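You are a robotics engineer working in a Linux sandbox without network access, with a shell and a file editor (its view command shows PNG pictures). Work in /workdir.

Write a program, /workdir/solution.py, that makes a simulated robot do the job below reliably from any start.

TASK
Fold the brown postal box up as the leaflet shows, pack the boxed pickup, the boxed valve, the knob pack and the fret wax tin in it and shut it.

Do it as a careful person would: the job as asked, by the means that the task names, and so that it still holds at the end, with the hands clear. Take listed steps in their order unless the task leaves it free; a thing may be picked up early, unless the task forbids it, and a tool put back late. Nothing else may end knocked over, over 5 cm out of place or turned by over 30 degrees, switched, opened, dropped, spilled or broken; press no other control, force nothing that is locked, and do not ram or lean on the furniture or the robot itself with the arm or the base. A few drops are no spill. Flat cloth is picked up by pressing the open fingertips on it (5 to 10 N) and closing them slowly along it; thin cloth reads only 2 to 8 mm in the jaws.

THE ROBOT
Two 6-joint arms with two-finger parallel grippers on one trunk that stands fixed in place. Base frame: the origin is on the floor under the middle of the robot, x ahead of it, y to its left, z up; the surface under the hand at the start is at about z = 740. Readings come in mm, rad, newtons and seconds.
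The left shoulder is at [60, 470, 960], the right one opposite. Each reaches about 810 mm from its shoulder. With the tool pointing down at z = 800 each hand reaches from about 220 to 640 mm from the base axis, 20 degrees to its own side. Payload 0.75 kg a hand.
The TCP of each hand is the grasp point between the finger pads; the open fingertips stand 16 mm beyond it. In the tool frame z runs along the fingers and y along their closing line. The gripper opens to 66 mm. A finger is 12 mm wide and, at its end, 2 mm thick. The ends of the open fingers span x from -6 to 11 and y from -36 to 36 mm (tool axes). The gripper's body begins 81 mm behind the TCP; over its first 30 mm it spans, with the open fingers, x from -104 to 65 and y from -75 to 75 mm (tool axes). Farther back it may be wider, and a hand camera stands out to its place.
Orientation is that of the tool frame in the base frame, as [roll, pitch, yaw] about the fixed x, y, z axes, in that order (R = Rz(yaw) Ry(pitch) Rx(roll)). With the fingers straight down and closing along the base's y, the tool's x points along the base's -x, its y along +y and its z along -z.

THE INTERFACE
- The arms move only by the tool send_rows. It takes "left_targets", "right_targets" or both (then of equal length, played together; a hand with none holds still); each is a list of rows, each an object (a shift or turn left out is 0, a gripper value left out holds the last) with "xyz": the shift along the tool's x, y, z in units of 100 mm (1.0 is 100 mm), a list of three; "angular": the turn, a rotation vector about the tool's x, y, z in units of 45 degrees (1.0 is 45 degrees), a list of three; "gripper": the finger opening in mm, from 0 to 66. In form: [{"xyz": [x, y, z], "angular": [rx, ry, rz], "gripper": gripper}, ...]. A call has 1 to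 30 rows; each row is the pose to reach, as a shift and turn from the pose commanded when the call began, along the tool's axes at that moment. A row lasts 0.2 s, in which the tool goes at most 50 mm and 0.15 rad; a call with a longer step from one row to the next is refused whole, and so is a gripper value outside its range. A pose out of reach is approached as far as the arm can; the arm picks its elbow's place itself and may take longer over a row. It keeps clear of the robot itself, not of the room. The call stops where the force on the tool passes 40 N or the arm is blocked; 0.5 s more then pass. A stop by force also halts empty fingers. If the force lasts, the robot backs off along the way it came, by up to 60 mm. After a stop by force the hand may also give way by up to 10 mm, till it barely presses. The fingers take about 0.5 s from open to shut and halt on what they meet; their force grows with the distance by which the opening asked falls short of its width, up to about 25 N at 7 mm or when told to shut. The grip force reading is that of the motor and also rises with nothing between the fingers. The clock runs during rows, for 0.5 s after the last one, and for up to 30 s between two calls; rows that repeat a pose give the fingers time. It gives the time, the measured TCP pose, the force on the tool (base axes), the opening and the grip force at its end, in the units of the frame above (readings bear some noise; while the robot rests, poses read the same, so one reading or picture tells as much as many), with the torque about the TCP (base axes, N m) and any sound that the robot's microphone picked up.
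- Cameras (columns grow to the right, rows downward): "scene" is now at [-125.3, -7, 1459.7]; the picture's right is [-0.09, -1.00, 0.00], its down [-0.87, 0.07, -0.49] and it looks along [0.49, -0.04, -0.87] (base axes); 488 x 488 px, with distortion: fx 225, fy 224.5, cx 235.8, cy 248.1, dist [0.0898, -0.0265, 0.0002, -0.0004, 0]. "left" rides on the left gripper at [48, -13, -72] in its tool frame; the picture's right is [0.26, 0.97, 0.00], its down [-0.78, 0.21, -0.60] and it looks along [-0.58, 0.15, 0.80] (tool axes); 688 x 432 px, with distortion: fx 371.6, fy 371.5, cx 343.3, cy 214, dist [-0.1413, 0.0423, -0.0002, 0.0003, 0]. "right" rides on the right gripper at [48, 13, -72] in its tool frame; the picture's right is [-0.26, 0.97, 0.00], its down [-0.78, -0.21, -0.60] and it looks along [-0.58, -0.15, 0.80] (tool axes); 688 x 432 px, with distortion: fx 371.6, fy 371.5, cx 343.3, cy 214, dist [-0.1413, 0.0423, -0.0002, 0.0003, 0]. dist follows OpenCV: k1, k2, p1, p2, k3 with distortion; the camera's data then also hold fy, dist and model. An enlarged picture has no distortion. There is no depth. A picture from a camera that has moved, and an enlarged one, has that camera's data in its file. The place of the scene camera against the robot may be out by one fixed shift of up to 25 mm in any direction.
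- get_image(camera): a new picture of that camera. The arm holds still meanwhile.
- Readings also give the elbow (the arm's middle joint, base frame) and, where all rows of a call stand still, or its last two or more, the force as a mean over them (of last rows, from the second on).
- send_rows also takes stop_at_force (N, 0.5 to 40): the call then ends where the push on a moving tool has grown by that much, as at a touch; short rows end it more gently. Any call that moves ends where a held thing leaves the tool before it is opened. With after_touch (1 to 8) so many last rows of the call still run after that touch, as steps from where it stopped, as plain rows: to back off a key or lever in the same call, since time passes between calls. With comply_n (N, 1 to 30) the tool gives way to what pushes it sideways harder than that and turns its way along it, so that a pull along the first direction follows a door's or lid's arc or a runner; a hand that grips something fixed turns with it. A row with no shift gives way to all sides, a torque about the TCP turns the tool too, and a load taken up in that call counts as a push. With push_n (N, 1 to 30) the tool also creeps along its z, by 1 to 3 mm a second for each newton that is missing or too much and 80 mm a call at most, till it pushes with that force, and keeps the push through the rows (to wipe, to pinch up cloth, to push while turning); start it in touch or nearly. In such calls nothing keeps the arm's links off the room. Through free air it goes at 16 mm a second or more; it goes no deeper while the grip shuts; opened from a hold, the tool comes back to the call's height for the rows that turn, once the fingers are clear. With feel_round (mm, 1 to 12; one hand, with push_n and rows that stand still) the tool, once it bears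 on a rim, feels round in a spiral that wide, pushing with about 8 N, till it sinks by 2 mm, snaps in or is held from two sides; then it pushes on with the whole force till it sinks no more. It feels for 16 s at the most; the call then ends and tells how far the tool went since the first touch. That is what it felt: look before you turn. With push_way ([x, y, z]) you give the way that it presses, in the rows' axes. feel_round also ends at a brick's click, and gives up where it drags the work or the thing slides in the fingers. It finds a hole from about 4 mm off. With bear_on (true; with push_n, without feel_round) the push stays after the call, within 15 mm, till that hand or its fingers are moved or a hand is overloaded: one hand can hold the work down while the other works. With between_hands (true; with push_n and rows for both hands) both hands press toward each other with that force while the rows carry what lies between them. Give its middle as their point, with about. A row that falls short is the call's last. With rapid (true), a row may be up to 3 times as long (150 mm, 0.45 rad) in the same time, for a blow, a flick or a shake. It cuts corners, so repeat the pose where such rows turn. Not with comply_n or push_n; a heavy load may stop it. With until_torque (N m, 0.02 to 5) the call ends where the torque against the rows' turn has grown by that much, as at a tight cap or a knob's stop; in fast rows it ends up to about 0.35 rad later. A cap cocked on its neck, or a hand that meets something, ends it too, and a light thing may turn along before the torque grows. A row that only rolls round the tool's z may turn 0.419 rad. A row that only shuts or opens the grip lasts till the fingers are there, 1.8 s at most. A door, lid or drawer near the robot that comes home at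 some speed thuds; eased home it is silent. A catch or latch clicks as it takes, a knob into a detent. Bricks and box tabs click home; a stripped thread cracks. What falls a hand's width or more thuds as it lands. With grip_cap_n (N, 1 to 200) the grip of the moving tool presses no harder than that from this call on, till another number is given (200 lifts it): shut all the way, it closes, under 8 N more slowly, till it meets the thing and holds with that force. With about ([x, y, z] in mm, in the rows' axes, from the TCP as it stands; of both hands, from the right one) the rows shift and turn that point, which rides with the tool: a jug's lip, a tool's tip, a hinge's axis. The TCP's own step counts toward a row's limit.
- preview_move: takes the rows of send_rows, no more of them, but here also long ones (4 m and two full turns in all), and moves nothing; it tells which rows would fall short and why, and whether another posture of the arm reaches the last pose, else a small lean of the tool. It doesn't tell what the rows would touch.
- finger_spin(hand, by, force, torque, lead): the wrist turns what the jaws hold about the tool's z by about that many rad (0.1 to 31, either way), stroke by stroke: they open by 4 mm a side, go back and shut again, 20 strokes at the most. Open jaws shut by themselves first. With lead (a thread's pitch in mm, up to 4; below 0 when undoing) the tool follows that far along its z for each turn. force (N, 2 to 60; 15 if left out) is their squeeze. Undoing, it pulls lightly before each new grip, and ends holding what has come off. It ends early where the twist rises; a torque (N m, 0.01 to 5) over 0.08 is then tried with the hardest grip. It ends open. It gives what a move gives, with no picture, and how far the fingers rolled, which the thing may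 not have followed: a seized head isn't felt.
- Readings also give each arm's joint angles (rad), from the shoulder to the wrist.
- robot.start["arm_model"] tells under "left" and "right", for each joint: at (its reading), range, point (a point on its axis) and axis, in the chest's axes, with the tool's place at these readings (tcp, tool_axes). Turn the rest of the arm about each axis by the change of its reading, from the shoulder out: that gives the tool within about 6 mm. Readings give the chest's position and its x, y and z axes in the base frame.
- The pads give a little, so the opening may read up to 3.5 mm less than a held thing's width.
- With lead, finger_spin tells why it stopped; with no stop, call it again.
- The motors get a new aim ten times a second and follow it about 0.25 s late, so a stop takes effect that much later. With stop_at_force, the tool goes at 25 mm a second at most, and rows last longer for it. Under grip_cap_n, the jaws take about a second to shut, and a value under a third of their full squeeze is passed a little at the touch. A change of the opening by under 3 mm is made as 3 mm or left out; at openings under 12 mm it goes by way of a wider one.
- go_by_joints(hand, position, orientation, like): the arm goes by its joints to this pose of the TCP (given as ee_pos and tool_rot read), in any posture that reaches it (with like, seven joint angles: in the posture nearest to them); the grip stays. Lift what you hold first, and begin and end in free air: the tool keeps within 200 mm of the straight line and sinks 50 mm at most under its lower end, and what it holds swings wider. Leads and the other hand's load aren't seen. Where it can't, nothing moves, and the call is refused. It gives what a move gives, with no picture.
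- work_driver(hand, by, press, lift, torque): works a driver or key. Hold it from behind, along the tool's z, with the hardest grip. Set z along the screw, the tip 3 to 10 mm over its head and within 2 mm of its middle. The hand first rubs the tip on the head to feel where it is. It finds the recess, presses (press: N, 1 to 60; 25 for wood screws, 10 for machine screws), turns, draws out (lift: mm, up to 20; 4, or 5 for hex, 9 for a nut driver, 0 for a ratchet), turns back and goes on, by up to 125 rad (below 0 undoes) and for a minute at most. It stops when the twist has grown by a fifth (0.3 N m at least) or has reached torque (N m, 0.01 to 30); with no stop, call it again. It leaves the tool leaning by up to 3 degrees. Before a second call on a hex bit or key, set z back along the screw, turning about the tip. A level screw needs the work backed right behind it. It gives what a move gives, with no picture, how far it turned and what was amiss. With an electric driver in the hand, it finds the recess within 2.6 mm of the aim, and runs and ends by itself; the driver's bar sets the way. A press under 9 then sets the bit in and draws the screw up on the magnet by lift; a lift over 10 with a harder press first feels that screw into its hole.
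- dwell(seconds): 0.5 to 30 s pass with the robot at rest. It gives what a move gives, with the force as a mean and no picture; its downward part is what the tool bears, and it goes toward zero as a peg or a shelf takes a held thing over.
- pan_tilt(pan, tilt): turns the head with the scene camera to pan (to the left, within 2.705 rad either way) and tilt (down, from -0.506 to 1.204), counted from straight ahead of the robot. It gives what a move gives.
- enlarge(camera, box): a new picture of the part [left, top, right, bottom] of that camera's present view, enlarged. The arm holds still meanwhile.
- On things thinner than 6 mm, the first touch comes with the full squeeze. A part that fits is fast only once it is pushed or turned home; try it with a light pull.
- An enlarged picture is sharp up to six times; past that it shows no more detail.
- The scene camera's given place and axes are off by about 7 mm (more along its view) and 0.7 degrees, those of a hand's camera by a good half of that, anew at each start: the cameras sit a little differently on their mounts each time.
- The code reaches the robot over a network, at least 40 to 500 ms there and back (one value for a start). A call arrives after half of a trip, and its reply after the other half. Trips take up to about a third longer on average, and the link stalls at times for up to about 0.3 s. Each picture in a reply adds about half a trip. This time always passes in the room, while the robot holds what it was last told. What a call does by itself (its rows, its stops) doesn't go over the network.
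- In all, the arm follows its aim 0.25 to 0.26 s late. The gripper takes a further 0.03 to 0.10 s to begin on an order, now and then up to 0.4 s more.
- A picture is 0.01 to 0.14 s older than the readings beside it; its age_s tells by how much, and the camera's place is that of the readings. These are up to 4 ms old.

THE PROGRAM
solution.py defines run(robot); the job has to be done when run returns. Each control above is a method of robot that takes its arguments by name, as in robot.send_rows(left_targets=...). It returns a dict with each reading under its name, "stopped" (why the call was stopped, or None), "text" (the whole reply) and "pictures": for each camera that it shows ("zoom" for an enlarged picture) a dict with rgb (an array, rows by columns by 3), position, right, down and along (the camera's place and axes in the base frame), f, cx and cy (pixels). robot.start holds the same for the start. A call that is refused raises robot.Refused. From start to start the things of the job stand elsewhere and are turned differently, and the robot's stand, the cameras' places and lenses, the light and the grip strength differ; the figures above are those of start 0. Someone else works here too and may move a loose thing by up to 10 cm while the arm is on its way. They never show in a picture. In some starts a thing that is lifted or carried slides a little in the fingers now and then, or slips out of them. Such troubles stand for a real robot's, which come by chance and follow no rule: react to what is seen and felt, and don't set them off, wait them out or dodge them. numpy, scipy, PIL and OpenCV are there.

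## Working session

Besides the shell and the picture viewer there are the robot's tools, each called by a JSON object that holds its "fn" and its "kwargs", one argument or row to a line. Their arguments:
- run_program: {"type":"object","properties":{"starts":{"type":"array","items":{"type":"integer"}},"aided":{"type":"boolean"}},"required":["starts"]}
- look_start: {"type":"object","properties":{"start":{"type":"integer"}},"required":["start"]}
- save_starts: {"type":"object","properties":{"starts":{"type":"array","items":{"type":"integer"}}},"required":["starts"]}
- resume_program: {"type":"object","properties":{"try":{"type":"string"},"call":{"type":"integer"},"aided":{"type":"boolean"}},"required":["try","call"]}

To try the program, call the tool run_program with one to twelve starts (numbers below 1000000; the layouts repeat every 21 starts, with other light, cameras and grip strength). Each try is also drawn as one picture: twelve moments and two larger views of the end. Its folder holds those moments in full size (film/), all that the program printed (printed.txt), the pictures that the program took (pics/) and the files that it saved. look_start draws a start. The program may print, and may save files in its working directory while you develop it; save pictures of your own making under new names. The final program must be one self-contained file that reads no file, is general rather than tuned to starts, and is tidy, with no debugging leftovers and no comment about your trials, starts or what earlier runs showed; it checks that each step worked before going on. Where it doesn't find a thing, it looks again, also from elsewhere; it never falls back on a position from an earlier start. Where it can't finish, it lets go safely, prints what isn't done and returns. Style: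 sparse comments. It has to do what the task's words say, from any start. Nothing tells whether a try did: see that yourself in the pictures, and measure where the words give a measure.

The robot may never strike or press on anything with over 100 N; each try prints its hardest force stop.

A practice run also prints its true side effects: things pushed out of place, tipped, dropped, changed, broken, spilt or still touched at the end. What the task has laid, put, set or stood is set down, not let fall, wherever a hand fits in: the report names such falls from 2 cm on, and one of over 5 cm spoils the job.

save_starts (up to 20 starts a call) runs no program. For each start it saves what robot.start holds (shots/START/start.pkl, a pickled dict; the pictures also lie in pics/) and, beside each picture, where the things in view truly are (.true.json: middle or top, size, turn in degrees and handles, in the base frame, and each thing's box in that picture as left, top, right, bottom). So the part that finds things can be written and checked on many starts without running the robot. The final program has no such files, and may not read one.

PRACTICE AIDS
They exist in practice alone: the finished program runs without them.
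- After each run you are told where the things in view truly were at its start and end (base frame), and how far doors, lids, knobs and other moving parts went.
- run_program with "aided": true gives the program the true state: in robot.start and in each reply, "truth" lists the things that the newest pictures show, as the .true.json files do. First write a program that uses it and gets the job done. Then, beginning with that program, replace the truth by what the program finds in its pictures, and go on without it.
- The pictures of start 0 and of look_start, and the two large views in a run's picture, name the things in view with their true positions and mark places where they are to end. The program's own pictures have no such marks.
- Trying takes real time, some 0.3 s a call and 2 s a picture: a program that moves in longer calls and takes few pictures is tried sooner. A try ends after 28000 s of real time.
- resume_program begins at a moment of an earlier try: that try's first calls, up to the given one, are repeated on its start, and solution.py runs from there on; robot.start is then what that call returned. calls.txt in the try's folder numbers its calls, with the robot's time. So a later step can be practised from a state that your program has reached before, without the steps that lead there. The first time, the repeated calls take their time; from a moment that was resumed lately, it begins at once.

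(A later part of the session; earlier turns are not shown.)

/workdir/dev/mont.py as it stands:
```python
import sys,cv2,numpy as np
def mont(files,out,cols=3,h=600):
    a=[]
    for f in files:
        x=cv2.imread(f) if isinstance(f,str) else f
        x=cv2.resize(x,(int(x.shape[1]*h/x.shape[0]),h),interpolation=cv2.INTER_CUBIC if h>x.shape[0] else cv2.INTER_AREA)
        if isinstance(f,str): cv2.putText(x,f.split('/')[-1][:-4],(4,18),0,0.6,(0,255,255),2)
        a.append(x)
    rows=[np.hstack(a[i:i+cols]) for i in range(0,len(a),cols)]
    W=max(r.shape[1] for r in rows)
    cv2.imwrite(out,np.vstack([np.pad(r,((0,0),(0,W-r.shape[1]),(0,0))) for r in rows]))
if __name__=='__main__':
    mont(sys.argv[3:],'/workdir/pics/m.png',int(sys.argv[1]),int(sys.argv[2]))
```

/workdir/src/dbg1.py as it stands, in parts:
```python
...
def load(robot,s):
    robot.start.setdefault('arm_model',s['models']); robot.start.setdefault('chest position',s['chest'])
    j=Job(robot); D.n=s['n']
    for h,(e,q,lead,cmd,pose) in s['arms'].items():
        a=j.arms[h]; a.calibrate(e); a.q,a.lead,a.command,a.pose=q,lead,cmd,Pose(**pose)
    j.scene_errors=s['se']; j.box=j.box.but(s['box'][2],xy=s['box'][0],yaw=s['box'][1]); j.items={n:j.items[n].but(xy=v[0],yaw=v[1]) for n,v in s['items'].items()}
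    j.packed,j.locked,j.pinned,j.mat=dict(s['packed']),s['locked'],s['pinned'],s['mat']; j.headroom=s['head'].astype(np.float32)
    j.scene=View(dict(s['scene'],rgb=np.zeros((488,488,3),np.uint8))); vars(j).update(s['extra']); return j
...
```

```bash
cd /workdir; cat src/p2_things.py; cat src/dbg0.py src/dbg1.py; cat dev/mk.py; cat solution.py; ls
```

```text
# ---------------------------------------------------------------- things

CARD, FLUTE = 2.9, 7.6
RIM_STEP = 3.0
SIDE, EAR, FRONT, ROLL, BACK, LID, FLAP = 96.6, 78.2, 81.6, 134.4, 81.7, 134.7, 287.5


@dataclass
class Part:
    """A slab with a convex outline. It lies `way` from the point `crease` of the fold that joins it to `parent`."""
    outline: list
    thick: float = CARD
    parent: object = None
    crease: tuple = (0, 0)
    way: tuple = (0, 1)

    def __post_init__(self):
        flat = np.c_[self.outline, np.zeros(len(self.outline))]
        self.corners, self.middle = np.vstack([flat, flat + self.thick * UP]), flat.mean(0) + self.thick / 2 * UP
        rim = []
        for a, b in zip(flat, np.roll(flat, -1, 0)):
            length, along = np.linalg.norm(b - a), unit(b - a)
            out = np.cross(along, UP) * np.sign(np.cross(along, UP) @ (a - self.middle))
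            rim += [(a + along * s + self.thick / 2 * UP, along, out) for s in np.arange(2.5, length - 2, RIM_STEP)]
        self.rim = np.array(rim).transpose(1, 0, 2)


def blank():
    """The panels in box axes: X across, away from the robot, Y toward the lid, Z up."""
    def whole(*half):
        return list(half) + [(-x, y) for x, y in half[::-1]]

    parts = {
        'base': Part(whole((SIDE, -FRONT), (SIDE, BACK))),
        'front': Part(whole((98, -FRONT), (98, -ROLL)), CARD, 'base', (0, -FRONT), (0, -1)),
        'top': Part(whole((94.5, -ROLL), (94.2, -141.4)), CARD, 'front', (0, -ROLL), (0, -1)),
        'inner': Part(whole((94.2, -141.4), (91.7, -193.4), (72, -193.4), (70, -196.3), (38, -196.3), (36, -193.4)),
                      CARD, 'top', (0, -141.4), (0, -1)),
        'back': Part(whole((99.3, BACK), (99.3, LID)), CARD, 'base', (0, BACK)),
        'lid': Part(whole((92.4, LID), (92.4, FLAP)), CARD, 'back', (0, LID)),
        'flap': Part(whole((87, FLAP), (75, 332.1)), CARD, 'lid', (0, FLAP))}
    side = np.array([(SIDE, -EAR), (149.7, -EAR), (149.7, EAR), (SIDE, EAR)])
    ear = np.array([(99.3, EAR), (148, EAR), (148, 118), (137, 138.3), (99.3, 138.3)])
    wing = np.array([(92.4, 140.6), (100.3, 141.9), (109.6, 148.2), (118.9, 158.3), (127.9, 172.5), (136.6, 189.7),
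                     (136.6, 263.2), (92.4, 280.4)])
    for sx in (-1, 1):
        parts['side', sx] = Part(side * (sx, 1), CARD, 'base', (sx * SIDE, 0), (sx, 0))
        parts['wing', sx] = Part(wing * (sx, 1), CARD, 'lid', (sx * 91.8, 0), (sx, 0))
        for sy in (-1, 1):
            parts['ear', sx, sy] = Part(ear * (sx, sy), CARD, ('side', sx), (0, sy * EAR), (0, sy))
    return parts


@dataclass
class Thing:
    name: str
    parts: dict
    tints: tuple
    grounds: tuple
    xy: np.ndarray = (450.0, 0.0)
    yaw: float = 0.0
    angles: dict = field(default_factory=dict)

    def __post_init__(self):
        self.xy = np.array(self.xy, float)
        self.origin, self.R = np.r_[self.xy, TABLE], rot(self.yaw * UP)
        self.R[:, 0] *= np.sign(self.R[0, 0])

    def but(self, angles=None, **changes):
        return replace(self, angles={**self.angles, **(angles or {})}, **changes)

    def p(self, x, y, z):
        return self.origin + self.d(x, y, z)

    def d(self, x, y, z):
        return self.R @ np.array([x, y, z], float)

    def local(self, p):
        return (p - self.origin) @ self.R

    def placed(self):
        """For each part, the turn and shift from its flat place in the thing's axes to the base frame."""
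        places = {None: (self.R, self.origin)}
        for name, part in self.parts.items():
            (R, t), (u, v), crease = places[part.parent], part.way, np.r_[part.crease, CARD / 2]
            fold = rot(np.radians(self.angles.get(name, 0)) * np.array([v, -u, 0]))
            places[name] = R @ fold, t + R @ (crease - fold @ crease)
        return {name: places[name] for name in self.parts}

    def corners(self):
        return [self.parts[name].corners @ R.T + t for name, (R, t) in self.placed().items()]


class Item(Thing):
    @property
    def size(self):
        return np.ptp(self.parts['body'].corners, axis=0)

    @property
    def is_round(self):
        return len(self.parts['body'].outline) > 4


class Box(Thing):
    @property
    def hands(self):
        """The hand at the front wall's end and the hand at the lid's end."""
        return ('right', 'left') if np.cos(self.yaw) > 0 else ('left', 'right')

    def spot(self, panel, angles, x, y, z=CARD / 2):
        R, t = self.but(angles).placed()[panel]
        return R @ np.array([x, y, z], float) + t

    def carried(self, pose, other, turning):
        """The pose that is to the other box what this pose is to this one."""
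        return pose.but(p=other.p(*self.local(pose.p)), R=other.R @ self.R.T @ pose.R if turning else pose.R)

    def tool(self, spin, lean, tilt=0):
        """The hand's camera side bears `spin` from +Y toward +X; the wrist leans to it and tilts across it."""
        M = self.R @ rot([0, 0, -np.radians(spin)]) @ rot([0, np.radians(tilt), 0]) @ rot([-np.radians(lean), 0, 0])
        return tool_axes(-M[:, 2], M[:, 1])


def tool_axes(z, x):
    return np.column_stack([x, np.cross(z, x), z])


def block(length, width, height):
    return {'body': Part(np.array([(1, 1), (-1, 1), (-1, -1), (1, -1)]) * (length / 2, width / 2), height)}


def disc(width, height):
    return {'body': Part([(width / 2 * cosd(a), width / 2 * sind(a)) for a in range(0, 360, 15)], height)}

SHORT={'left side':'Ls','right side':'Rs','left front ear':'Lfe','right front ear':'Rfe','left back ear':'Lbe','right back ear':'Rbe','front wall':'fw','wall top':'wt','inner wall':'iw','back wall':'bw','lid':'lid','left lid wing':'Lw','right lid wing':'Rw','lid flap':'fl'}
def truth(r): return {t['name'].replace('brown postal box ',''):t for t in r.get('truth',[])}
def true_box(th):
    b=th['brown postal box']; loc={'left side':(-96.6,0),'right side':(96.6,0),'front wall':(0,-81.6),'back wall':(0,81.7)}
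    if all(abs(th[k]['now'])<2 for k in('back wall','lid') if k in th): loc.update({'lid':(0,134.7),'lid flap':(0,287.5),'left lid wing':(-91.8,211.4),'right lid wing':(91.8,211.4)})
    A=np.array([(0,0)]+[v for k,v in loc.items() if k in th]); Z=np.array([b['centre'][:2]]+[th[k]['pivot'][:2] for k in loc if k in th])
    a,z=(A-A.mean(0))@[1,1j],(Z-Z.mean(0))@[1,1j]; yaw=np.angle((z*a.conj()).sum()) if len(A)>1 else np.radians(b['yaw']); s=1 if np.cos(yaw)>0 else -1
    names={'front wall':'front','wall top':'top','inner wall':'inner','back wall':'back','lid':'lid','lid flap':'flap'}
    for n,sx in (('left',-s),('right',s)): names.update({n+' side':('side',sx),n+' lid wing':('wing',sx),n+' front ear':('ear',sx,-1),n+' back ear':('ear',sx,1)})
    return Box('box',blank(),(BROWN,),(MAT,),Z.mean(0)-rot([0,0,yaw])[:2,:2]@A.mean(0),yaw,{v:th[k]['now'] for k,v in names.items() if k in th})
def nm(k): return k if isinstance(k,str) else k[0][0]+''.join('-+'[s>0] for s in k[1:])
# ---- debug layer
import sys,pickle,lzma,base64,time,traceback
np.set_printoptions(precision=1,suppress=True,linewidth=190)
class D: n=0; log=open('log.txt','w'); snaps={}; pics=0; T={}
def say(*a):
    print(D.n,*a,file=D.log); D.log.flush()
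def where(depth=2,k=2):
    f=sys._getframe(depth); names=[]
    while f and len(names)<k and f.f_code.co_name not in('<module>','attempt','run'):
        if f.f_code.co_name[0] not in '_<': names.append(f'{f.f_code.co_name}:{f.f_lineno}')
        f=f.f_back
    return '<'.join(names)
def _call(s,name,f=Rig.call,**kw):
    try: r=f(s,name,**kw)
    except Failed as e: say('REFUSED',name,e); raise
    D.n+=1
    if name in('get_image','enlarge'): D.T=truth(r)
    if r.get('stopped'): say('STOPPED',r['stopped'],where(2,4))
    h=re.findall('heard:.*',r['text'])
    if h: say('HEARD',h,where(2,4))
    return r
Rig.call=_call
def _move(s,ways,f=Rig.move,**kw):
    f(s,ways,**kw); o=[]
    for h in ways:
        e=(s.tip(h)-s.pose(h).p)@s.box.R
        if s.pose(h).p[2]<TABLE+200 or np.linalg.norm(e)>6: o.append(f"{h[0]} {s.box.local(s.pose(h).p).round()} e{e} g{s.opening(h):.1f}/{s.pose(h).grip:.0f} F{(np.array(s.last[h+'_ft_force'])@s.box.R).round()}")
    if o: say('  m',where(),*o)
Rig.move=_move
def angs(a,o=None): return ' '.join(f"{nm(k)}={v:.0f}"+(f"({o[k]:.0f})" if o and k in o and abs(o[k]-v)>1.5 else '') for k,v in a.items() if k not in D.job.locked)
_fit=fit
def fit(views,*a,**k): D.views=views; return _fit(views,*a,**k)
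def _see(s,expected=None,doubts=None,hand=None,f=Bench.see_box):
    b0=s.box.but(expected); b=f(s,expected,doubts,hand); t=true_box(D.T) if 'brown postal box' in D.T else None
    if doubts and t:
        st=lambda b:(b.xy,b.yaw,dict(b.angles))
        pickle.dump(dict(where=where(2,3),before=st(b0),after=st(b),true=st(t),doubts=doubts,locked=s.locked,
            views=[(cv2.imencode('.png',v.picture['rgb'])[1],{k:x for k,x in v.picture.items() if k!='rgb'},v.camera) for v in D.views]),open(f'see_{D.n:03d}.pkl','wb'))
    extra={k:v for k,v in t.angles.items() if k not in b.angles and abs(v)>4} if t else {}
    say('SEE',where(),b.xy,f'{np.degrees(b.yaw):.1f}',f'err{b.xy-t.xy} {np.degrees((b.yaw-t.yaw+np.pi)%(2*np.pi)-np.pi):.1f}' if t else '',angs(b.angles,t.angles if t else None),('| '+angs(extra)) if extra else '')
    return b
Bench.see_box=_see
def _find(s,view,name,within=900,f=Packer.find):
    i=f(s,view,name,within); t=D.T.get(name)
    say('FIND',where(),name,None if i is None else f'{i.xy} {np.degrees(i.yaw)%180:.0f}',f"true {np.array(t['centre'])} {t['yaw']%180:.0f}" if t else '')
    return i
Packer.find=_find
def _probe(s):
    s.overlook(np.vstack(s.box.corners())); t=true_box(D.T); say('PROBE',where(),' '.join(f'{nm(k)}={v:.1f}' for k,v in t.angles.items() if abs(v)>2),[(round(s.last[h+'_grasp_force'],1),round(s.opening(h),1)) for h in HANDS])
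Bench.probe=_probe
def dump(j):
    return dict(n=D.n,arms={h:(a.errors,a.q,a.lead,a.command,vars(a.pose)) for h,a in j.arms.items()},model=j.arms['left'].model,models={h:a.model for h,a in j.arms.items()},chest=j.arms['left'].chest,
        se=j.scene_errors,box=(j.box.xy,j.box.yaw,dict(j.box.angles)),items={n:(i.xy,i.yaw) for n,i in j.items.items()},packed=dict(j.packed),locked=j.locked,pinned=j.pinned,
        head=None if j.headroom is None else np.minimum(j.headroom,60).astype(np.uint8),mat=j.mat,scene=j.scene and {k:v for k,v in j.scene.picture.items() if k!='rgb'},
        extra={k:copy.deepcopy(v) for k,v in vars(j).items() if k not in('robot','last','arms','scene','scene_errors','box','items','packed','locked','pinned','headroom','mat')})
def load(robot,s):
    robot.start.setdefault('arm_model',s['models']); robot.start.setdefault('chest position',s['chest'])
    j=Job(robot); D.n=s['n']
    for h,(e,q,lead,cmd,pose) in s['arms'].items():
        a=j.arms[h]; a.calibrate(e); a.q,a.lead,a.command,a.pose=q,lead,cmd,Pose(**pose)
    j.scene_errors=s['se']; j.box=j.box.but(s['box'][2],xy=s['box'][0],yaw=s['box'][1]); j.items={n:j.items[n].but(xy=v[0],yaw=v[1]) for n,v in s['items'].items()}
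    j.packed,j.locked,j.pinned,j.mat=dict(s['packed']),s['locked'],s['pinned'],s['mat']; j.headroom=s['head'].astype(np.float32)
    j.scene=View(dict(s['scene'],rgb=np.zeros((488,488,3),np.uint8))); vars(j).update(s['extra']); return j
def run(robot):
    j=D.job=load(robot,pickle.loads(lzma.decompress(base64.b64decode(RES)))) if RES else Job(robot); steps=j.steps()
    for k,(name,step) in enumerate(steps):
        if k<FIRST: continue
        D.snaps[k]=lzma.compress(pickle.dumps(dump(j))); pickle.dump(D.snaps,open('snaps.pkl','wb'))
        if k>LAST: break
        say('==== STEP',k,name,f"t={j.last['t']:.0f} cpu={time.process_time():.0f}")
        def logged(step=step):
            try: step()
            except Failed as e: say('FAILED',e,'|',' '.join(f'{x.name}:{x.lineno}' for x in traceback.extract_tb(e.__traceback__)[1:] if x.name[0]!='_')); raise
        if not j.attempt(name,logged): print('GAVE UP at',k,name); break
    else: print('ALL DONE')
    say('END',f"t={j.last['t']:.0f}")
    if LAST<18 or TRIES_END: j.overlook(np.vstack(j.box.corners())+0); say('truth',angs(true_box(D.T).angles) if 'brown postal box' in D.T else '')
"""mk.py [final] | mk.py LAST [run step]: build solution.py"""
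import sys,glob,pickle,lzma,base64
src=''.join(open(f).read() for f in sorted(glob.glob('/workdir/src/p[0-9]*.py')))
a=sys.argv[1:]
if a and a[0]!='final':
    res,first=None,0
    if len(a)>1:
        first=int(a[2]); z=pickle.load(open(glob.glob(f'/workdir/runs/{a[1]}*/snaps.pkl')[0],'rb'))[first]; res=base64.b64encode(z); print('call',pickle.loads(lzma.decompress(z))['n'])
    src+=open('/workdir/src/dbg0.py').read()+open('/workdir/src/dbg1.py').read()+f'FIRST={first}; LAST={a[0]}; TRIES_END=True\nRES={res!r}\n'
    import os
    if os.path.exists('/workdir/src/exp.py'): src+=open('/workdir/src/exp.py').read()
open('/workdir/solution.py','w').write(src); compile(src,'s','exec')
import cv2
def run(robot):
    r=robot.enlarge(camera='scene',box=[150,190,290,330]); cv2.imwrite('peek.png',r['pictures']['zoom']['rgb'][...,::-1])
    for h in('left','right'): cv2.imwrite(h+'.png',robot.get_image(camera=h)['pictures'][h]['rgb'][...,::-1])
    print([(t['name'][16:],t.get('now'),t.get('centre')) for t in r['truth'] if 'postal' in t['name']])
dev
keep
pics
runs
shots
solution.py
src
start0
```

```bash
cd /workdir; cp solution.py dev/peek_script.py; ls runs | tail -12; ls runs/064_start105 runs/063_start105; grep -n "STEP 10" -A60 runs/063_start105/log.txt | cut -c1-220 | head -70
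```

```text
061_start113
061_start20
062_start105
063_start105
063_start110
063_start114
063_start115
063_start116
063_start117
063_start118
063_start119
064_start105
runs/063_start105:
calls.txt
film
film.png
log.txt
pics
printed.txt
see_129.pkl
see_143.pkl
see_160.pkl
see_174.pkl
see_218.pkl
see_231.pkl
see_255.pkl
see_268.pkl
see_293.pkl
see_308.pkl
see_334.pkl
see_355.pkl
see_364.pkl
see_367.pkl
see_387.pkl
see_390.pkl
see_410.pkl
see_413.pkl
see_433.pkl
snaps.pkl
solution.py

runs/064_start105:
calls.txt
film
film.png
left.png
peek.png
pics
printed.txt
right.png
solution.py
298:334 ==== STEP 10 raise the back wall t=858 cpu=33
299-335   m swing:765<aside:774 l [  0. 209. 130.] e[ 2.7 -1.5  2.3] g0.0/0 F[ 2. -2. -4.]
300-337   m swing:765<aside:774 r [  -4. -132.  170.] e[-0.9 -0.4 -1. ] g0.0/0 F[ 5.  4. -1.]
301-340 SEE clear_way:1096<raise_back:1372 [403.1 -31.8] 0.3 err[-4.  -3.1] -0.2  
302-340 FIND clear_way:1097<raise_back:1372 boxed pickup [ 486.7 -534.8] 61 true [ 492. -532.  752.] 61
303-340 FIND clear_way:1097<raise_back:1372 boxed valve [ 287. -382.] 46 true [ 292. -380.  753.] 47
304-340 FIND clear_way:1097<raise_back:1372 knob pack [365.8 442.5] 120 true [368. 445. 751.] 120
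305-340 FIND clear_way:1097<raise_back:1372 fret wax tin [517.9 369.5] 0 true [519. 372. 750.] 67
306-341   m transit:288<park:785 l [  0. 210. 130.] e[1.6 1.  1.2] g65.9/66 F[-5.  4.  2.]
307-342   m transit:288<park:785 r [  -2. -210.  130.] e[ 1.8 -0.4  1.1] g65.9/66 F[-7. -3.  1.]
308-343 SEE square_up:865<pin:841 [403.1 -31.8] 0.3 err[-4.1 -3.1] -0.2  
309-344   m reach:761<pin:844 r [ -0. -15. 100.] e[-0.4 -1.8 -0.4] g0.0/0 F[-7. -6.  1.]
310-345   m reach:762<pin:844 r [ -0. -15.  27.] e[-2.   0.4 -2.5] g0.0/0 F[1. 1. 2.]
311-346 SEE pin:845<raise_back:1375 [403.1 -31.5] 0.3 err[-4.2 -2.7] -0.2  
312-347   m pin:846<raise_back:1375 r [ -0. -10.  11.] e[-0.4 -0.2 -0.9] g0.0/0 F[-5. -5.  3.]
313-348   m pin:847<raise_back:1375 r [ -0. -10.   3.] e[0.8 1.5 0.1] g0.0/0 F[ 1. -1. 14.]
314-349 SEE pin:848<raise_back:1375 [403.6 -30.7] 0.4 err[-4.  -2.7] -0.1  
315-350   m reach:761<scoop:1160 l [  0. 338. 100.] e[-0.7 -0.6 -1.4] g59.9/60 F[ 8. -4. -3.]
316-351   m reach:762<scoop:1160 l [  0. 338.   8.] e[-0.8  0.3 -0.4] g59.9/60 F[ 0. -1.  2.]
317-352   m scoop:1162<raise_back:1376 l [  0. 332.   0.] e[-0.5 -1.2  0.3] g61.0/60 F[-6.  9.  9.] r [ -1. -11.   3.] e[ 0.7  1.8 -0.1] g0.0/0 F[-3. -9. 17.]
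318-353   m scoop:1167<raise_back:1376 l [  0. 314.  35.] e[ 0.8  0.7 -0.2] g61.8/60 F[-3. 11.  1.]
319-354   m scoop:1171<raise_back:1376 l [  0. 341.   7.] e[ 0.2 -0.6  0.8] g59.9/60 F[ 2. -2.  3.] r [ -1. -11.   3.] e[ 0.4  0.7 -0.8] g0.0/0 F[-4. -6. 14.]
320-355 SEE scoop:1172<raise_back:1376 [403.9 -30.8] 0.1 err[-4.2 -2.4] -0.1 flap=32(23) 
321-356   m reach:761<raise_back:1385 l [ -0. 342.  40.] e[ 2.3 -0.4  0.5] g59.9/60 F[-4.  0.  3.]
322-357   m reach:762<raise_back:1385 l [ -0. 342.  14.] e[3.2 0.3 1.2] g59.9/60 F[-3.  0.  2.]
323-358   m raise_back:1386<logged:1621 l [ -0. 320.   2.] e[ 1.5 -0.7  0.6] g59.9/60 F[-5.  2.  3.]
324-362   m raise_back:1392<logged:1621 l [ -0. 244. 144.] e[-1.3 -0.6 -1.8] g59.9/60 F[ 5. -2. -1.]
325-364 SEE see_lid:1367<raise_back:1394 [404.1 -31.2] 0.2 err[-4.3 -3.6] -0.1 flap=27 back=8(5) lid=25 
326-364 FAILED the back wall has not come up | raise_back:1395
327-366   m withdraw:796 r [ -1. -28. 130.] e[ 0.2 -1.6 -1.9] g0.0/0 F[ 1. -0. -5.]
328-367 SEE see_lid:1367<raise_back:1373 [403.9 -31.6] 0.0 err[-3.8  1.8] -0.1 flap=26(24) back=7 lid=26 
329-368   m reach:761<park:787 l [ -2. 210. 130.] e[0.1 0.6 0.1] g65.9/66 F[-4.  4.  0.]
330-369   m reach:762<park:787 l [ -2. 210. 130.] e[ 0.7 -0.6  0.7] g65.9/66 F[-5.  5.  2.]
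331-370   m reach:761<park:787 r [  -2. -210.  130.] e[-0.7  0.4 -1.7] g0.0/0 F[ 7.  4. -1.]
332-371   m reach:762<park:787 r [  -2. -210.  130.] e[-0.6 -0.5 -1.8] g0.0/0 F[ 6.  4. -3.]
333-372 SEE square_up:865<pin:841 [403.8 -31.6] -0.0 err[-4.2 -3.2] -0.0 flap=26(24) back=7 lid=26(28) 
334-373   m reach:761<pin:844 r [ -0. -15. 100.] e[-0.2 -0.9 -1.1] g0.0/0 F[-6. -6. -0.]
335-374   m reach:762<pin:844 r [ -0. -15.  27.] e[-2.2 -1.5 -2.2] g0.0/0 F[1. 0. 3.]
336-375 SEE pin:845<raise_back:1375 [403.7 -31.3] 0.0 err[-4.  -3.2] -0.0 flap=26(24) back=7 lid=26(28) 
337-376   m pin:846<raise_back:1375 r [  0. -10.  11.] e[-2.1  0.2 -1.9] g0.0/0 F[-6. -6.  3.]
338-377   m pin:847<raise_back:1375 r [  0. -10.   3.] e[-0.7  0.5 -0.4] g0.0/0 F[-5. -4. 12.]
339-378 SEE pin:848<raise_back:1375 [404.4 -30.8] 0.1 err[-3.9 -3.2] -0.3 flap=26(24) back=7 lid=26(28) 
340-379   m reach:761<raise_back:1385 l [  0. 342.  40.] e[-0.3 -0.5  0.7] g59.9/60 F[ 1. -1.  2.]
341-380   m reach:762<raise_back:1385 l [  0. 342.  14.] e[0.7 0.2 1.3] g59.9/60 F[-4.  0.  4.]
342-381   m raise_back:1386<logged:1621 l [ -0. 320.   2.] e[0.7 0.3 0.6] g59.6/60 F[-5.  2.  3.]
343-385   m raise_back:1392<logged:1621 l [ -0. 244. 144.] e[ 1.8 -0.6 -2.3] g59.6/60 F[ 5. -2. -1.]
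344-387 SEE see_lid:1367<raise_back:1394 [404.6 -30.7] 0.0 err[-4.2 -3.4] 0.0 flap=27 back=7(5) lid=24 
345-387 FAILED the back wall has not come up | raise_back:1395
346-389   m withdraw:796 r [ -1. -28. 130.] e[ 0.  -2.5 -2.7] g0.0/0 F[ 1.  1. -3.]
347-390 SEE see_lid:1367<raise_back:1373 [404.8 -30.6] -0.1 err[-4.   1.4] -0.1 flap=26(24) back=6 lid=26 
348-391   m reach:761<park:787 l [ -3. 209. 130.] e[-0.7  0.4 -0.6] g65.9/66 F[-6.  4.  2.]
349-392   m reach:762<park:787 l [ -3. 209. 130.] e[ 0.4 -0.6 -0. ] g65.9/66 F[-5.  4.  1.]
350-393   m reach:761<park:787 r [  -3. -211.  130.] e[-0.8  0.  -0.8] g0.0/0 F[ 7.  4. -2.]
351-394   m reach:762<park:787 r [  -3. -211.  130.] e[-1.2 -0.2 -0.5] g0.0/0 F[ 6.  4. -2.]
352-395 SEE square_up:865<pin:841 [404.8 -30.6] -0.1 err[-4.2 -3.2] -0.1 flap=26(24) back=6 lid=26(28) 
353-396   m reach:761<pin:844 r [  0. -15. 100.] e[-1.8 -0.3 -0.6] g0.0/0 F[-6. -6.  0.]
354-397   m reach:762<pin:844 r [  0. -15.  27.] e[-1.3  0.7 -0.1] g0.0/0 F[1. 1. 3.]
355-398 SEE pin:845<raise_back:1375 [404.8 -30.4] -0.0 err[-4.  -3.3] -0.1 flap=26(24) back=6 lid=26(28) 
356-399   m pin:846<raise_back:1375 r [  0. -10.  11.] e[ 0.1  0.5 -1. ] g0.0/0 F[-5. -7.  2.]
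357-400   m pin:847<raise_back:1375 r [  0. -10.   3.] e[1.8 2.5 0.7] g0.0/0 F[ 1.  2. 12.]
358-401 SEE pin:848<raise_back:1375 [405.2 -30. ] 0.1 err[-4.1 -3.1] 0.1 flap=26(24) back=6 lid=26(28) 
```

View /workdir/runs/064_start105/peek.png

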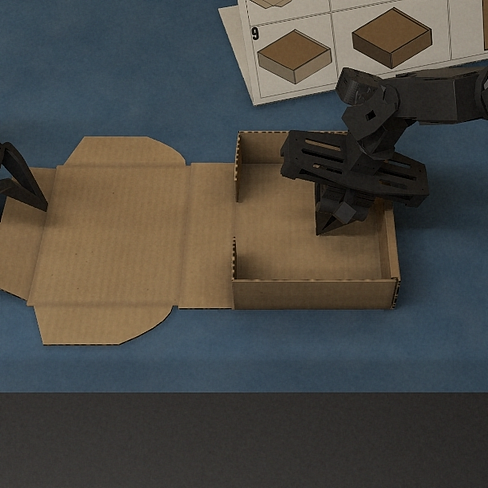

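```bash
cd /workdir; sed -n 350,366p runs/063_start105/calls.txt | cut -c1-200; cat > solution.py <<'E'
import cv2
def run(robot):
    r=robot.enlarge(camera='scene',box=[150,170,310,330]); cv2.imwrite('peek.png',r['pictures']['zoom']['rgb'][...,::-1])
    for h in('left','right'): cv2.imwrite(h+'.png',robot.get_image(camera=h)['pictures'][h]['rgb'][...,::-1])
    print([(t['name'][16:],t.get('now')) for t in r['truth'] if 'postal' in t['name']])
    print({k:v for k,v in robot.start.items() if 'force' in k or 'width' in k or 'ee_pos' in k})
E
```

```text
350 890.6 s send_rows
351 892.4 s send_rows
352 895.4 s send_rows
353 899.2 s send_rows
354 903.2 s send_rows
355 903.7 s enlarge
356 906.9 s send_rows
357 908.3 s send_rows
358 910.6 s send_rows
359 917.7 s send_rows
360 921.1 s send_rows
361 930.0 s dwell
362 934.3 s send_rows
363 936.0 s send_rows
364 936.5 s enlarge
365 940.0 s send_rows
366 944.2 s send_rows
```

{"fn": "resume_program", "kwargs": {
  "try": "063_start105",
  "call": 359,
  "aided": true
}}

```text
start 105: the program ran to its end; ended at 920 s after 3 calls; force stops 0; side effects: spares box is still touched; spares box flap is still touched; picture: runs/065_start105/film.png
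truly, at the start (base frame, mm): brown postal box middle [436.0, -85.0, 741.0], turned 2.0 degrees; boxed pickup middle [492.0, -532.0, 752.0], turned 61.0 degrees; brown postal box inside top [436.0, -83.0, 743.0], turned 2.0 degrees; boxed valve middle [292.0, -380.0, 753.0], turned 47.0 degrees; knob pack middle [282.0, 264.0, 751.0], turned 91.0 degrees; fret wax tin middle [428.0, 317.0, 750.0], turned -113.0 degrees; brown postal box left lid wing middle [316.0, 125.0, 741.0], turned to 0.0 degrees (shut 90.0, open 0.0); brown postal box left back ear middle [309.0, 18.0, 741.0], turned to 0.0 degrees (shut 90.0, open 0.0); brown postal box lid middle [428.0, 126.0, 741.0], turned to 0.0 degrees (shut 90.0, open 0.0); brown postal box back wall middle [432.0, 23.0, 741.0], turned to -0.0 degrees (shut 90.0, open 0.0); brown postal box inner wall middle [443.0, -252.0, 741.0], turned to -0.0 degrees (shut 90.0, open 0.0); brown postal box lid flap middle [424.0, 225.0, 741.0], turned to 0.0 degrees (shut 90.0, open 0.0); brown postal box left side middle [313.0, -90.0, 741.0], turned to 0.0 degrees (shut 90.0, open 0.0); brown postal box wall top middle [442.0, -223.0, 741.0], turned to -0.0 degrees (shut 90.0, open 0.0); brown postal box front wall middle [440.0, -193.0, 741.0], turned to -0.0 degrees (shut 90.0, open 0.0); brown postal box right lid wing middle [540.0, 134.0, 741.0], turned to 0.0 degrees (shut 90.0, open 0.0)
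truly, at the end (base frame, mm): brown postal box middle [408.0, -28.0, 741.0], turned 0.0 degrees; boxed pickup middle [492.0, -532.0, 752.0], turned 61.0 degrees; brown postal box inside top [408.0, -26.0, 743.0], turned 0.0 degrees; boxed valve middle [292.0, -380.0, 753.0], turned 47.0 degrees; knob pack middle [368.0, 445.0, 751.0], turned 120.0 degrees; fret wax tin middle [519.0, 372.0, 750.0], turned -113.0 degrees; brown postal box lid flap middle [407.0, 114.0, 939.0], turned to 27.3 degrees (shut 90.0, open 0.0); brown postal box inner wall middle [408.0, -103.0, 768.0], turned to 89.4 degrees (shut 90.0, open 0.0); brown postal box front wall middle [408.0, -110.0, 768.0], turned to 89.5 degrees (shut 90.0, open 0.0); brown postal box wall top middle [408.0, -107.0, 795.0], turned to 89.9 degrees (shut 90.0, open 0.0); brown postal box right front ear middle [476.0, -106.0, 768.0], turned to 89.6 degrees (shut 90.0, open 0.0); brown postal box right side middle [505.0, -28.0, 768.0], turned to 89.3 degrees (shut 90.0, open 0.0); brown postal box left side middle [312.0, -28.0, 768.0], turned to 89.8 degrees (shut 90.0, open 0.0); brown postal box right back ear middle [475.0, 52.0, 768.0], turned to 87.6 degrees (shut 90.0, open 0.0); brown postal box left back ear middle [340.0, 51.0, 768.0], turned to 88.4 degrees (shut 90.0, open 0.0); brown postal box back wall middle [408.0, 77.0, 754.0], turned to 27.7 degrees (shut 90.0, open 0.0)
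truly, parts that move: brown postal box left lid wing turns from 90 (shut) to 0 (open) degrees: 0 at the start, 0 to 0 on the way, 0 at the end; brown postal box left back ear turns from 90 (shut) to 0 (open) degrees: 0 at the start, 0 to 88.4 on the way, 88.4 at the end; brown postal box lid turns from 90 (shut) to 0 (open) degrees: 0 at the start, 0 to 54.4 on the way, 54.4 at the end; brown postal box back wall turns from 90 (shut) to 0 (open) degrees: -0 at the start, -0 to 27.7 on the way, 27.7 at the end; brown postal box inner wall turns from 90 (shut) to 0 (open) degrees: -0 at the start, -0 to 89.4 on the way, 89.4 at the end; brown postal box lid flap turns from 90 (shut) to 0 (open) degrees: 0 at the start, 0 to 27.3 on the way, 27.3 at the end; brown postal box left side turns from 90 (shut) to 0 (open) degrees: 0 at the start, 0 to 89.8 on the way, 89.8 at the end; brown postal box wall top turns from 90 (shut) to 0 (open) degrees: -0 at the start, -0 to 89.9 on the way, 89.9 at the end
[('', None), (' inside', None), (' lid flap', 27.3), (' inner wall', 89.4), (' front wall', 89.5), (' wall top', 89.9), (' right front ear', 89.6), (' right side', 89.4), (' left side', 89.8), (' right back ear', 87.6), (' left back ear', 88.4), (' back wall', 27.7)]
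{'left_ee_pos': [409.2, 98.3, 962.8], 'left_ft_force': [-6.2, 6.7, -1.3], 'left_grip_width': 59.9, 'left_grasp_force': 0.3, 'right_ee_pos': [406.3, -35.3, 759.6], 'right_ft_force': [-1.9, -3.5, 13.7], 'right_grip_width': 0.0, 'right_grasp_force': 19.5}
```

```bash
cd /workdir/dev; python3 mont.py 3 440 ../runs/065_start105/peek.png ../runs/065_start105/left.png ../runs/065_start105/right.png; for r in ../runs/063_*; do echo $r; grep "see_lid:1367<raise_back" $r/log.txt | cut -c1-160 | head -2; done
```

```text
../runs/063_start105
364 SEE see_lid:1367<raise_back:1394 [404.1 -31.2] 0.2 err[-4.3 -3.6] -0.1 flap=27 back=8(5) lid=25 
367 SEE see_lid:1367<raise_back:1373 [403.9 -31.6] 0.0 err[-3.8  1.8] -0.1 flap=26(24) back=7 lid=26 
../runs/063_start110
347 SEE see_lid:1367<raise_back:1394 [408.3 -30. ] -0.1 err[-0.1 -2.6] -0.5 flap=23 back=41 lid=4 
367 SEE see_lid:1367<raise_back:1373 [409.6 -30.1] -0.3 err[-0.2 -2.6] -0.5 flap=-2(-3) back=41 lid=2 w+=85 w-=87 
../runs/063_start114
351 SEE see_lid:1367<raise_back:1394 [408.6 -31.1] 0.9 err[-4.6  1.3] 0.0 flap=23 back=41 lid=4 
371 SEE see_lid:1367<raise_back:1373 [408.9 -30.1] 0.8 err[-4.9  1.7] 0.1 flap=-3 back=41 lid=4 w+=85 w-=87 
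../runs/063_start115
362 SEE see_lid:1367<raise_back:1394 [408.2 -28.9] 1.1 err[0.6 0.9] -0.0 flap=23 back=41 lid=4 
382 SEE see_lid:1367<raise_back:1373 [408.7 -28.2] 1.1 err[0.5 1.4] 0.3 flap=-2 back=41 lid=2 w+=84 w-=87 
../runs/063_start116
400 SEE see_lid:1367<raise_back:1394 [409.3 -32.7] 361.4 err[0.1 1.5] 0.1 flap=23 back=41 lid=4 
420 SEE see_lid:1367<raise_back:1373 [409.8 -31.9] 361.7 err[0.4 1.6] 0.1 flap=-2(-3) back=40(42) lid=4 w+=72 w-=86 
../runs/063_start117
369 SEE see_lid:1367<raise_back:1394 [406.5 -33.2] 1.4 err[ 2.3 -1.8] -0.1 flap=21 back=41 lid=5 
389 SEE see_lid:1367<raise_back:1373 [407.7 -33.4] 1.5 err[ 2.5 -1.6] 0.2 flap=-3 back=41 lid=3 w+=86 w-=86 
../runs/063_start118
368 SEE see_lid:1367<raise_back:1394 [405.5 -27.9] 0.9 err[-0.1 -3.2] -0.1 flap=24 back=42 lid=4 
388 SEE see_lid:1367<raise_back:1373 [406.6 -27.6] 0.9 err[ 0.2 -3. ] -0.0 flap=-1 back=41 lid=4 w+=85 w-=86 
../runs/063_start119
```

View /workdir/pics/m.png

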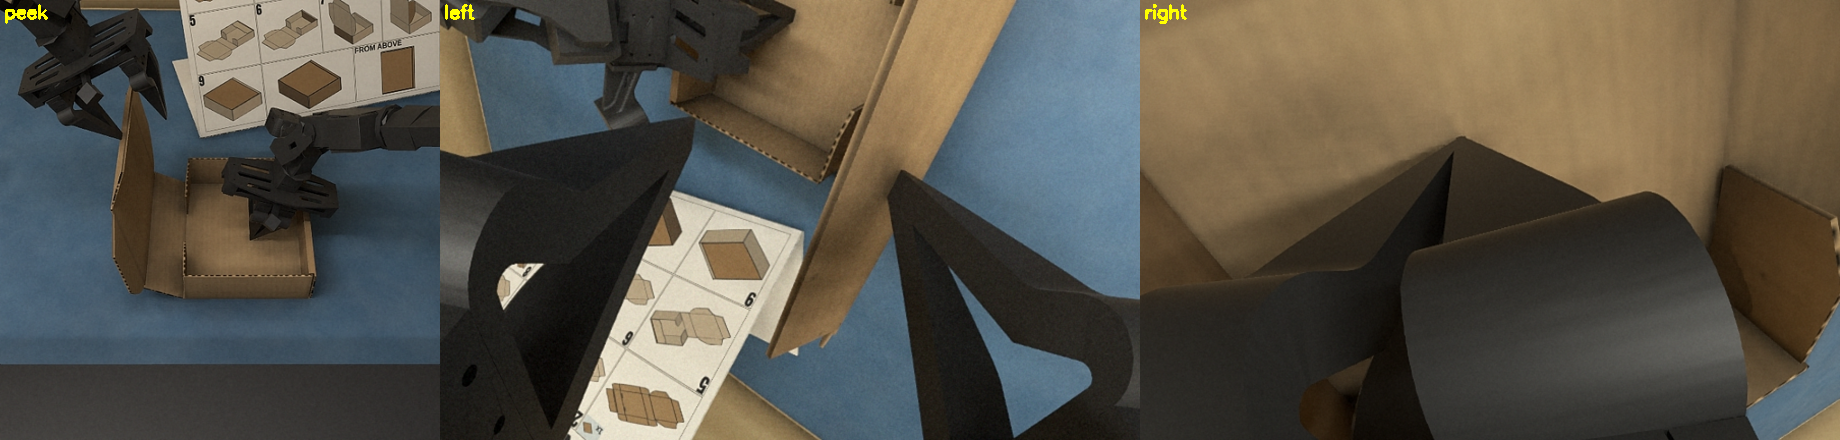

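```bash
cd /workdir/dev; python3 - <<'E'
import glob,pickle
for r in sorted(glob.glob('../runs/06[23]_*')+glob.glob('../runs/05[5-9]_*')):
    out=[]
    for f in sorted(glob.glob(r+'/see_*.pkl')):
        d=pickle.load(open(f,'rb'))
        if 'raise_back' in d['where'] and len(out)<2:
            a=d['true'][2]
            out.append(' '.join(f"{k if isinstance(k,str) else k[0][0]+''.join('-+'[s>0] for s in k[1:])}={a[k]:.1f}" for k in (('side',-1),('side',1),('ear',-1,1),('ear',1,1),'back','lid') if k in a))
    print(r[8:],' || '.join(out))
E
```

```text
055_start42 
055_start64 s-=89.0 s+=89.0 e++=87.5 lid=-0.0 || s-=89.0 s+=89.0 e++=87.7 back=41.7
055_start65 s-=89.8 s+=89.1 e++=88.0 lid=-0.0 || s-=89.8 s+=89.1 e++=88.2 back=41.7
055_start67 s-=89.8 s+=89.2 e++=88.0 lid=-0.1 || s-=89.7 s+=89.2 e++=88.2 back=41.7
055_start69 s-=89.9 s+=89.2 e++=87.2 lid=-0.0 || s-=89.9 s+=89.2 e++=87.3 back=41.6
055_start70 s-=89.8 s+=88.9 e++=86.8 lid=-0.0 || s-=89.8 s+=88.9 e++=87.0 back=41.5
056_start65 
057_start65 
058_start65 
059_start65 
062_start105 
063_start105 s-=89.8 s+=89.4 e++=87.6 lid=-0.0 || s-=89.8 s+=89.3 e-+=88.4 e++=87.5 back=5.4
063_start110 s-=90.6 s+=89.1 e++=87.3 lid=-0.0 || s-=90.6 s+=89.1 e++=87.5 back=41.5
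063_start114 s-=89.3 s+=89.3 e++=86.6 lid=-0.0 || s-=89.3 s+=89.3 e++=86.8 back=41.8
063_start115 s-=89.7 s+=89.4 e++=86.3 lid=-0.0 || s-=89.7 s+=89.3 e++=86.5 back=41.5
063_start116 s-=90.0 s+=89.0 e-+=87.0 lid=-0.0 || s-=90.0 s+=88.9 e-+=87.2 back=41.7
063_start117 s-=90.3 s+=88.9 e++=87.7 lid=-0.0 || s-=90.3 s+=88.9 e++=87.8 back=41.6
063_start118 s-=89.7 s+=89.1 e++=87.7 lid=-0.0 || s-=89.7 s+=89.0 e++=87.9 back=41.7
063_start119 
```

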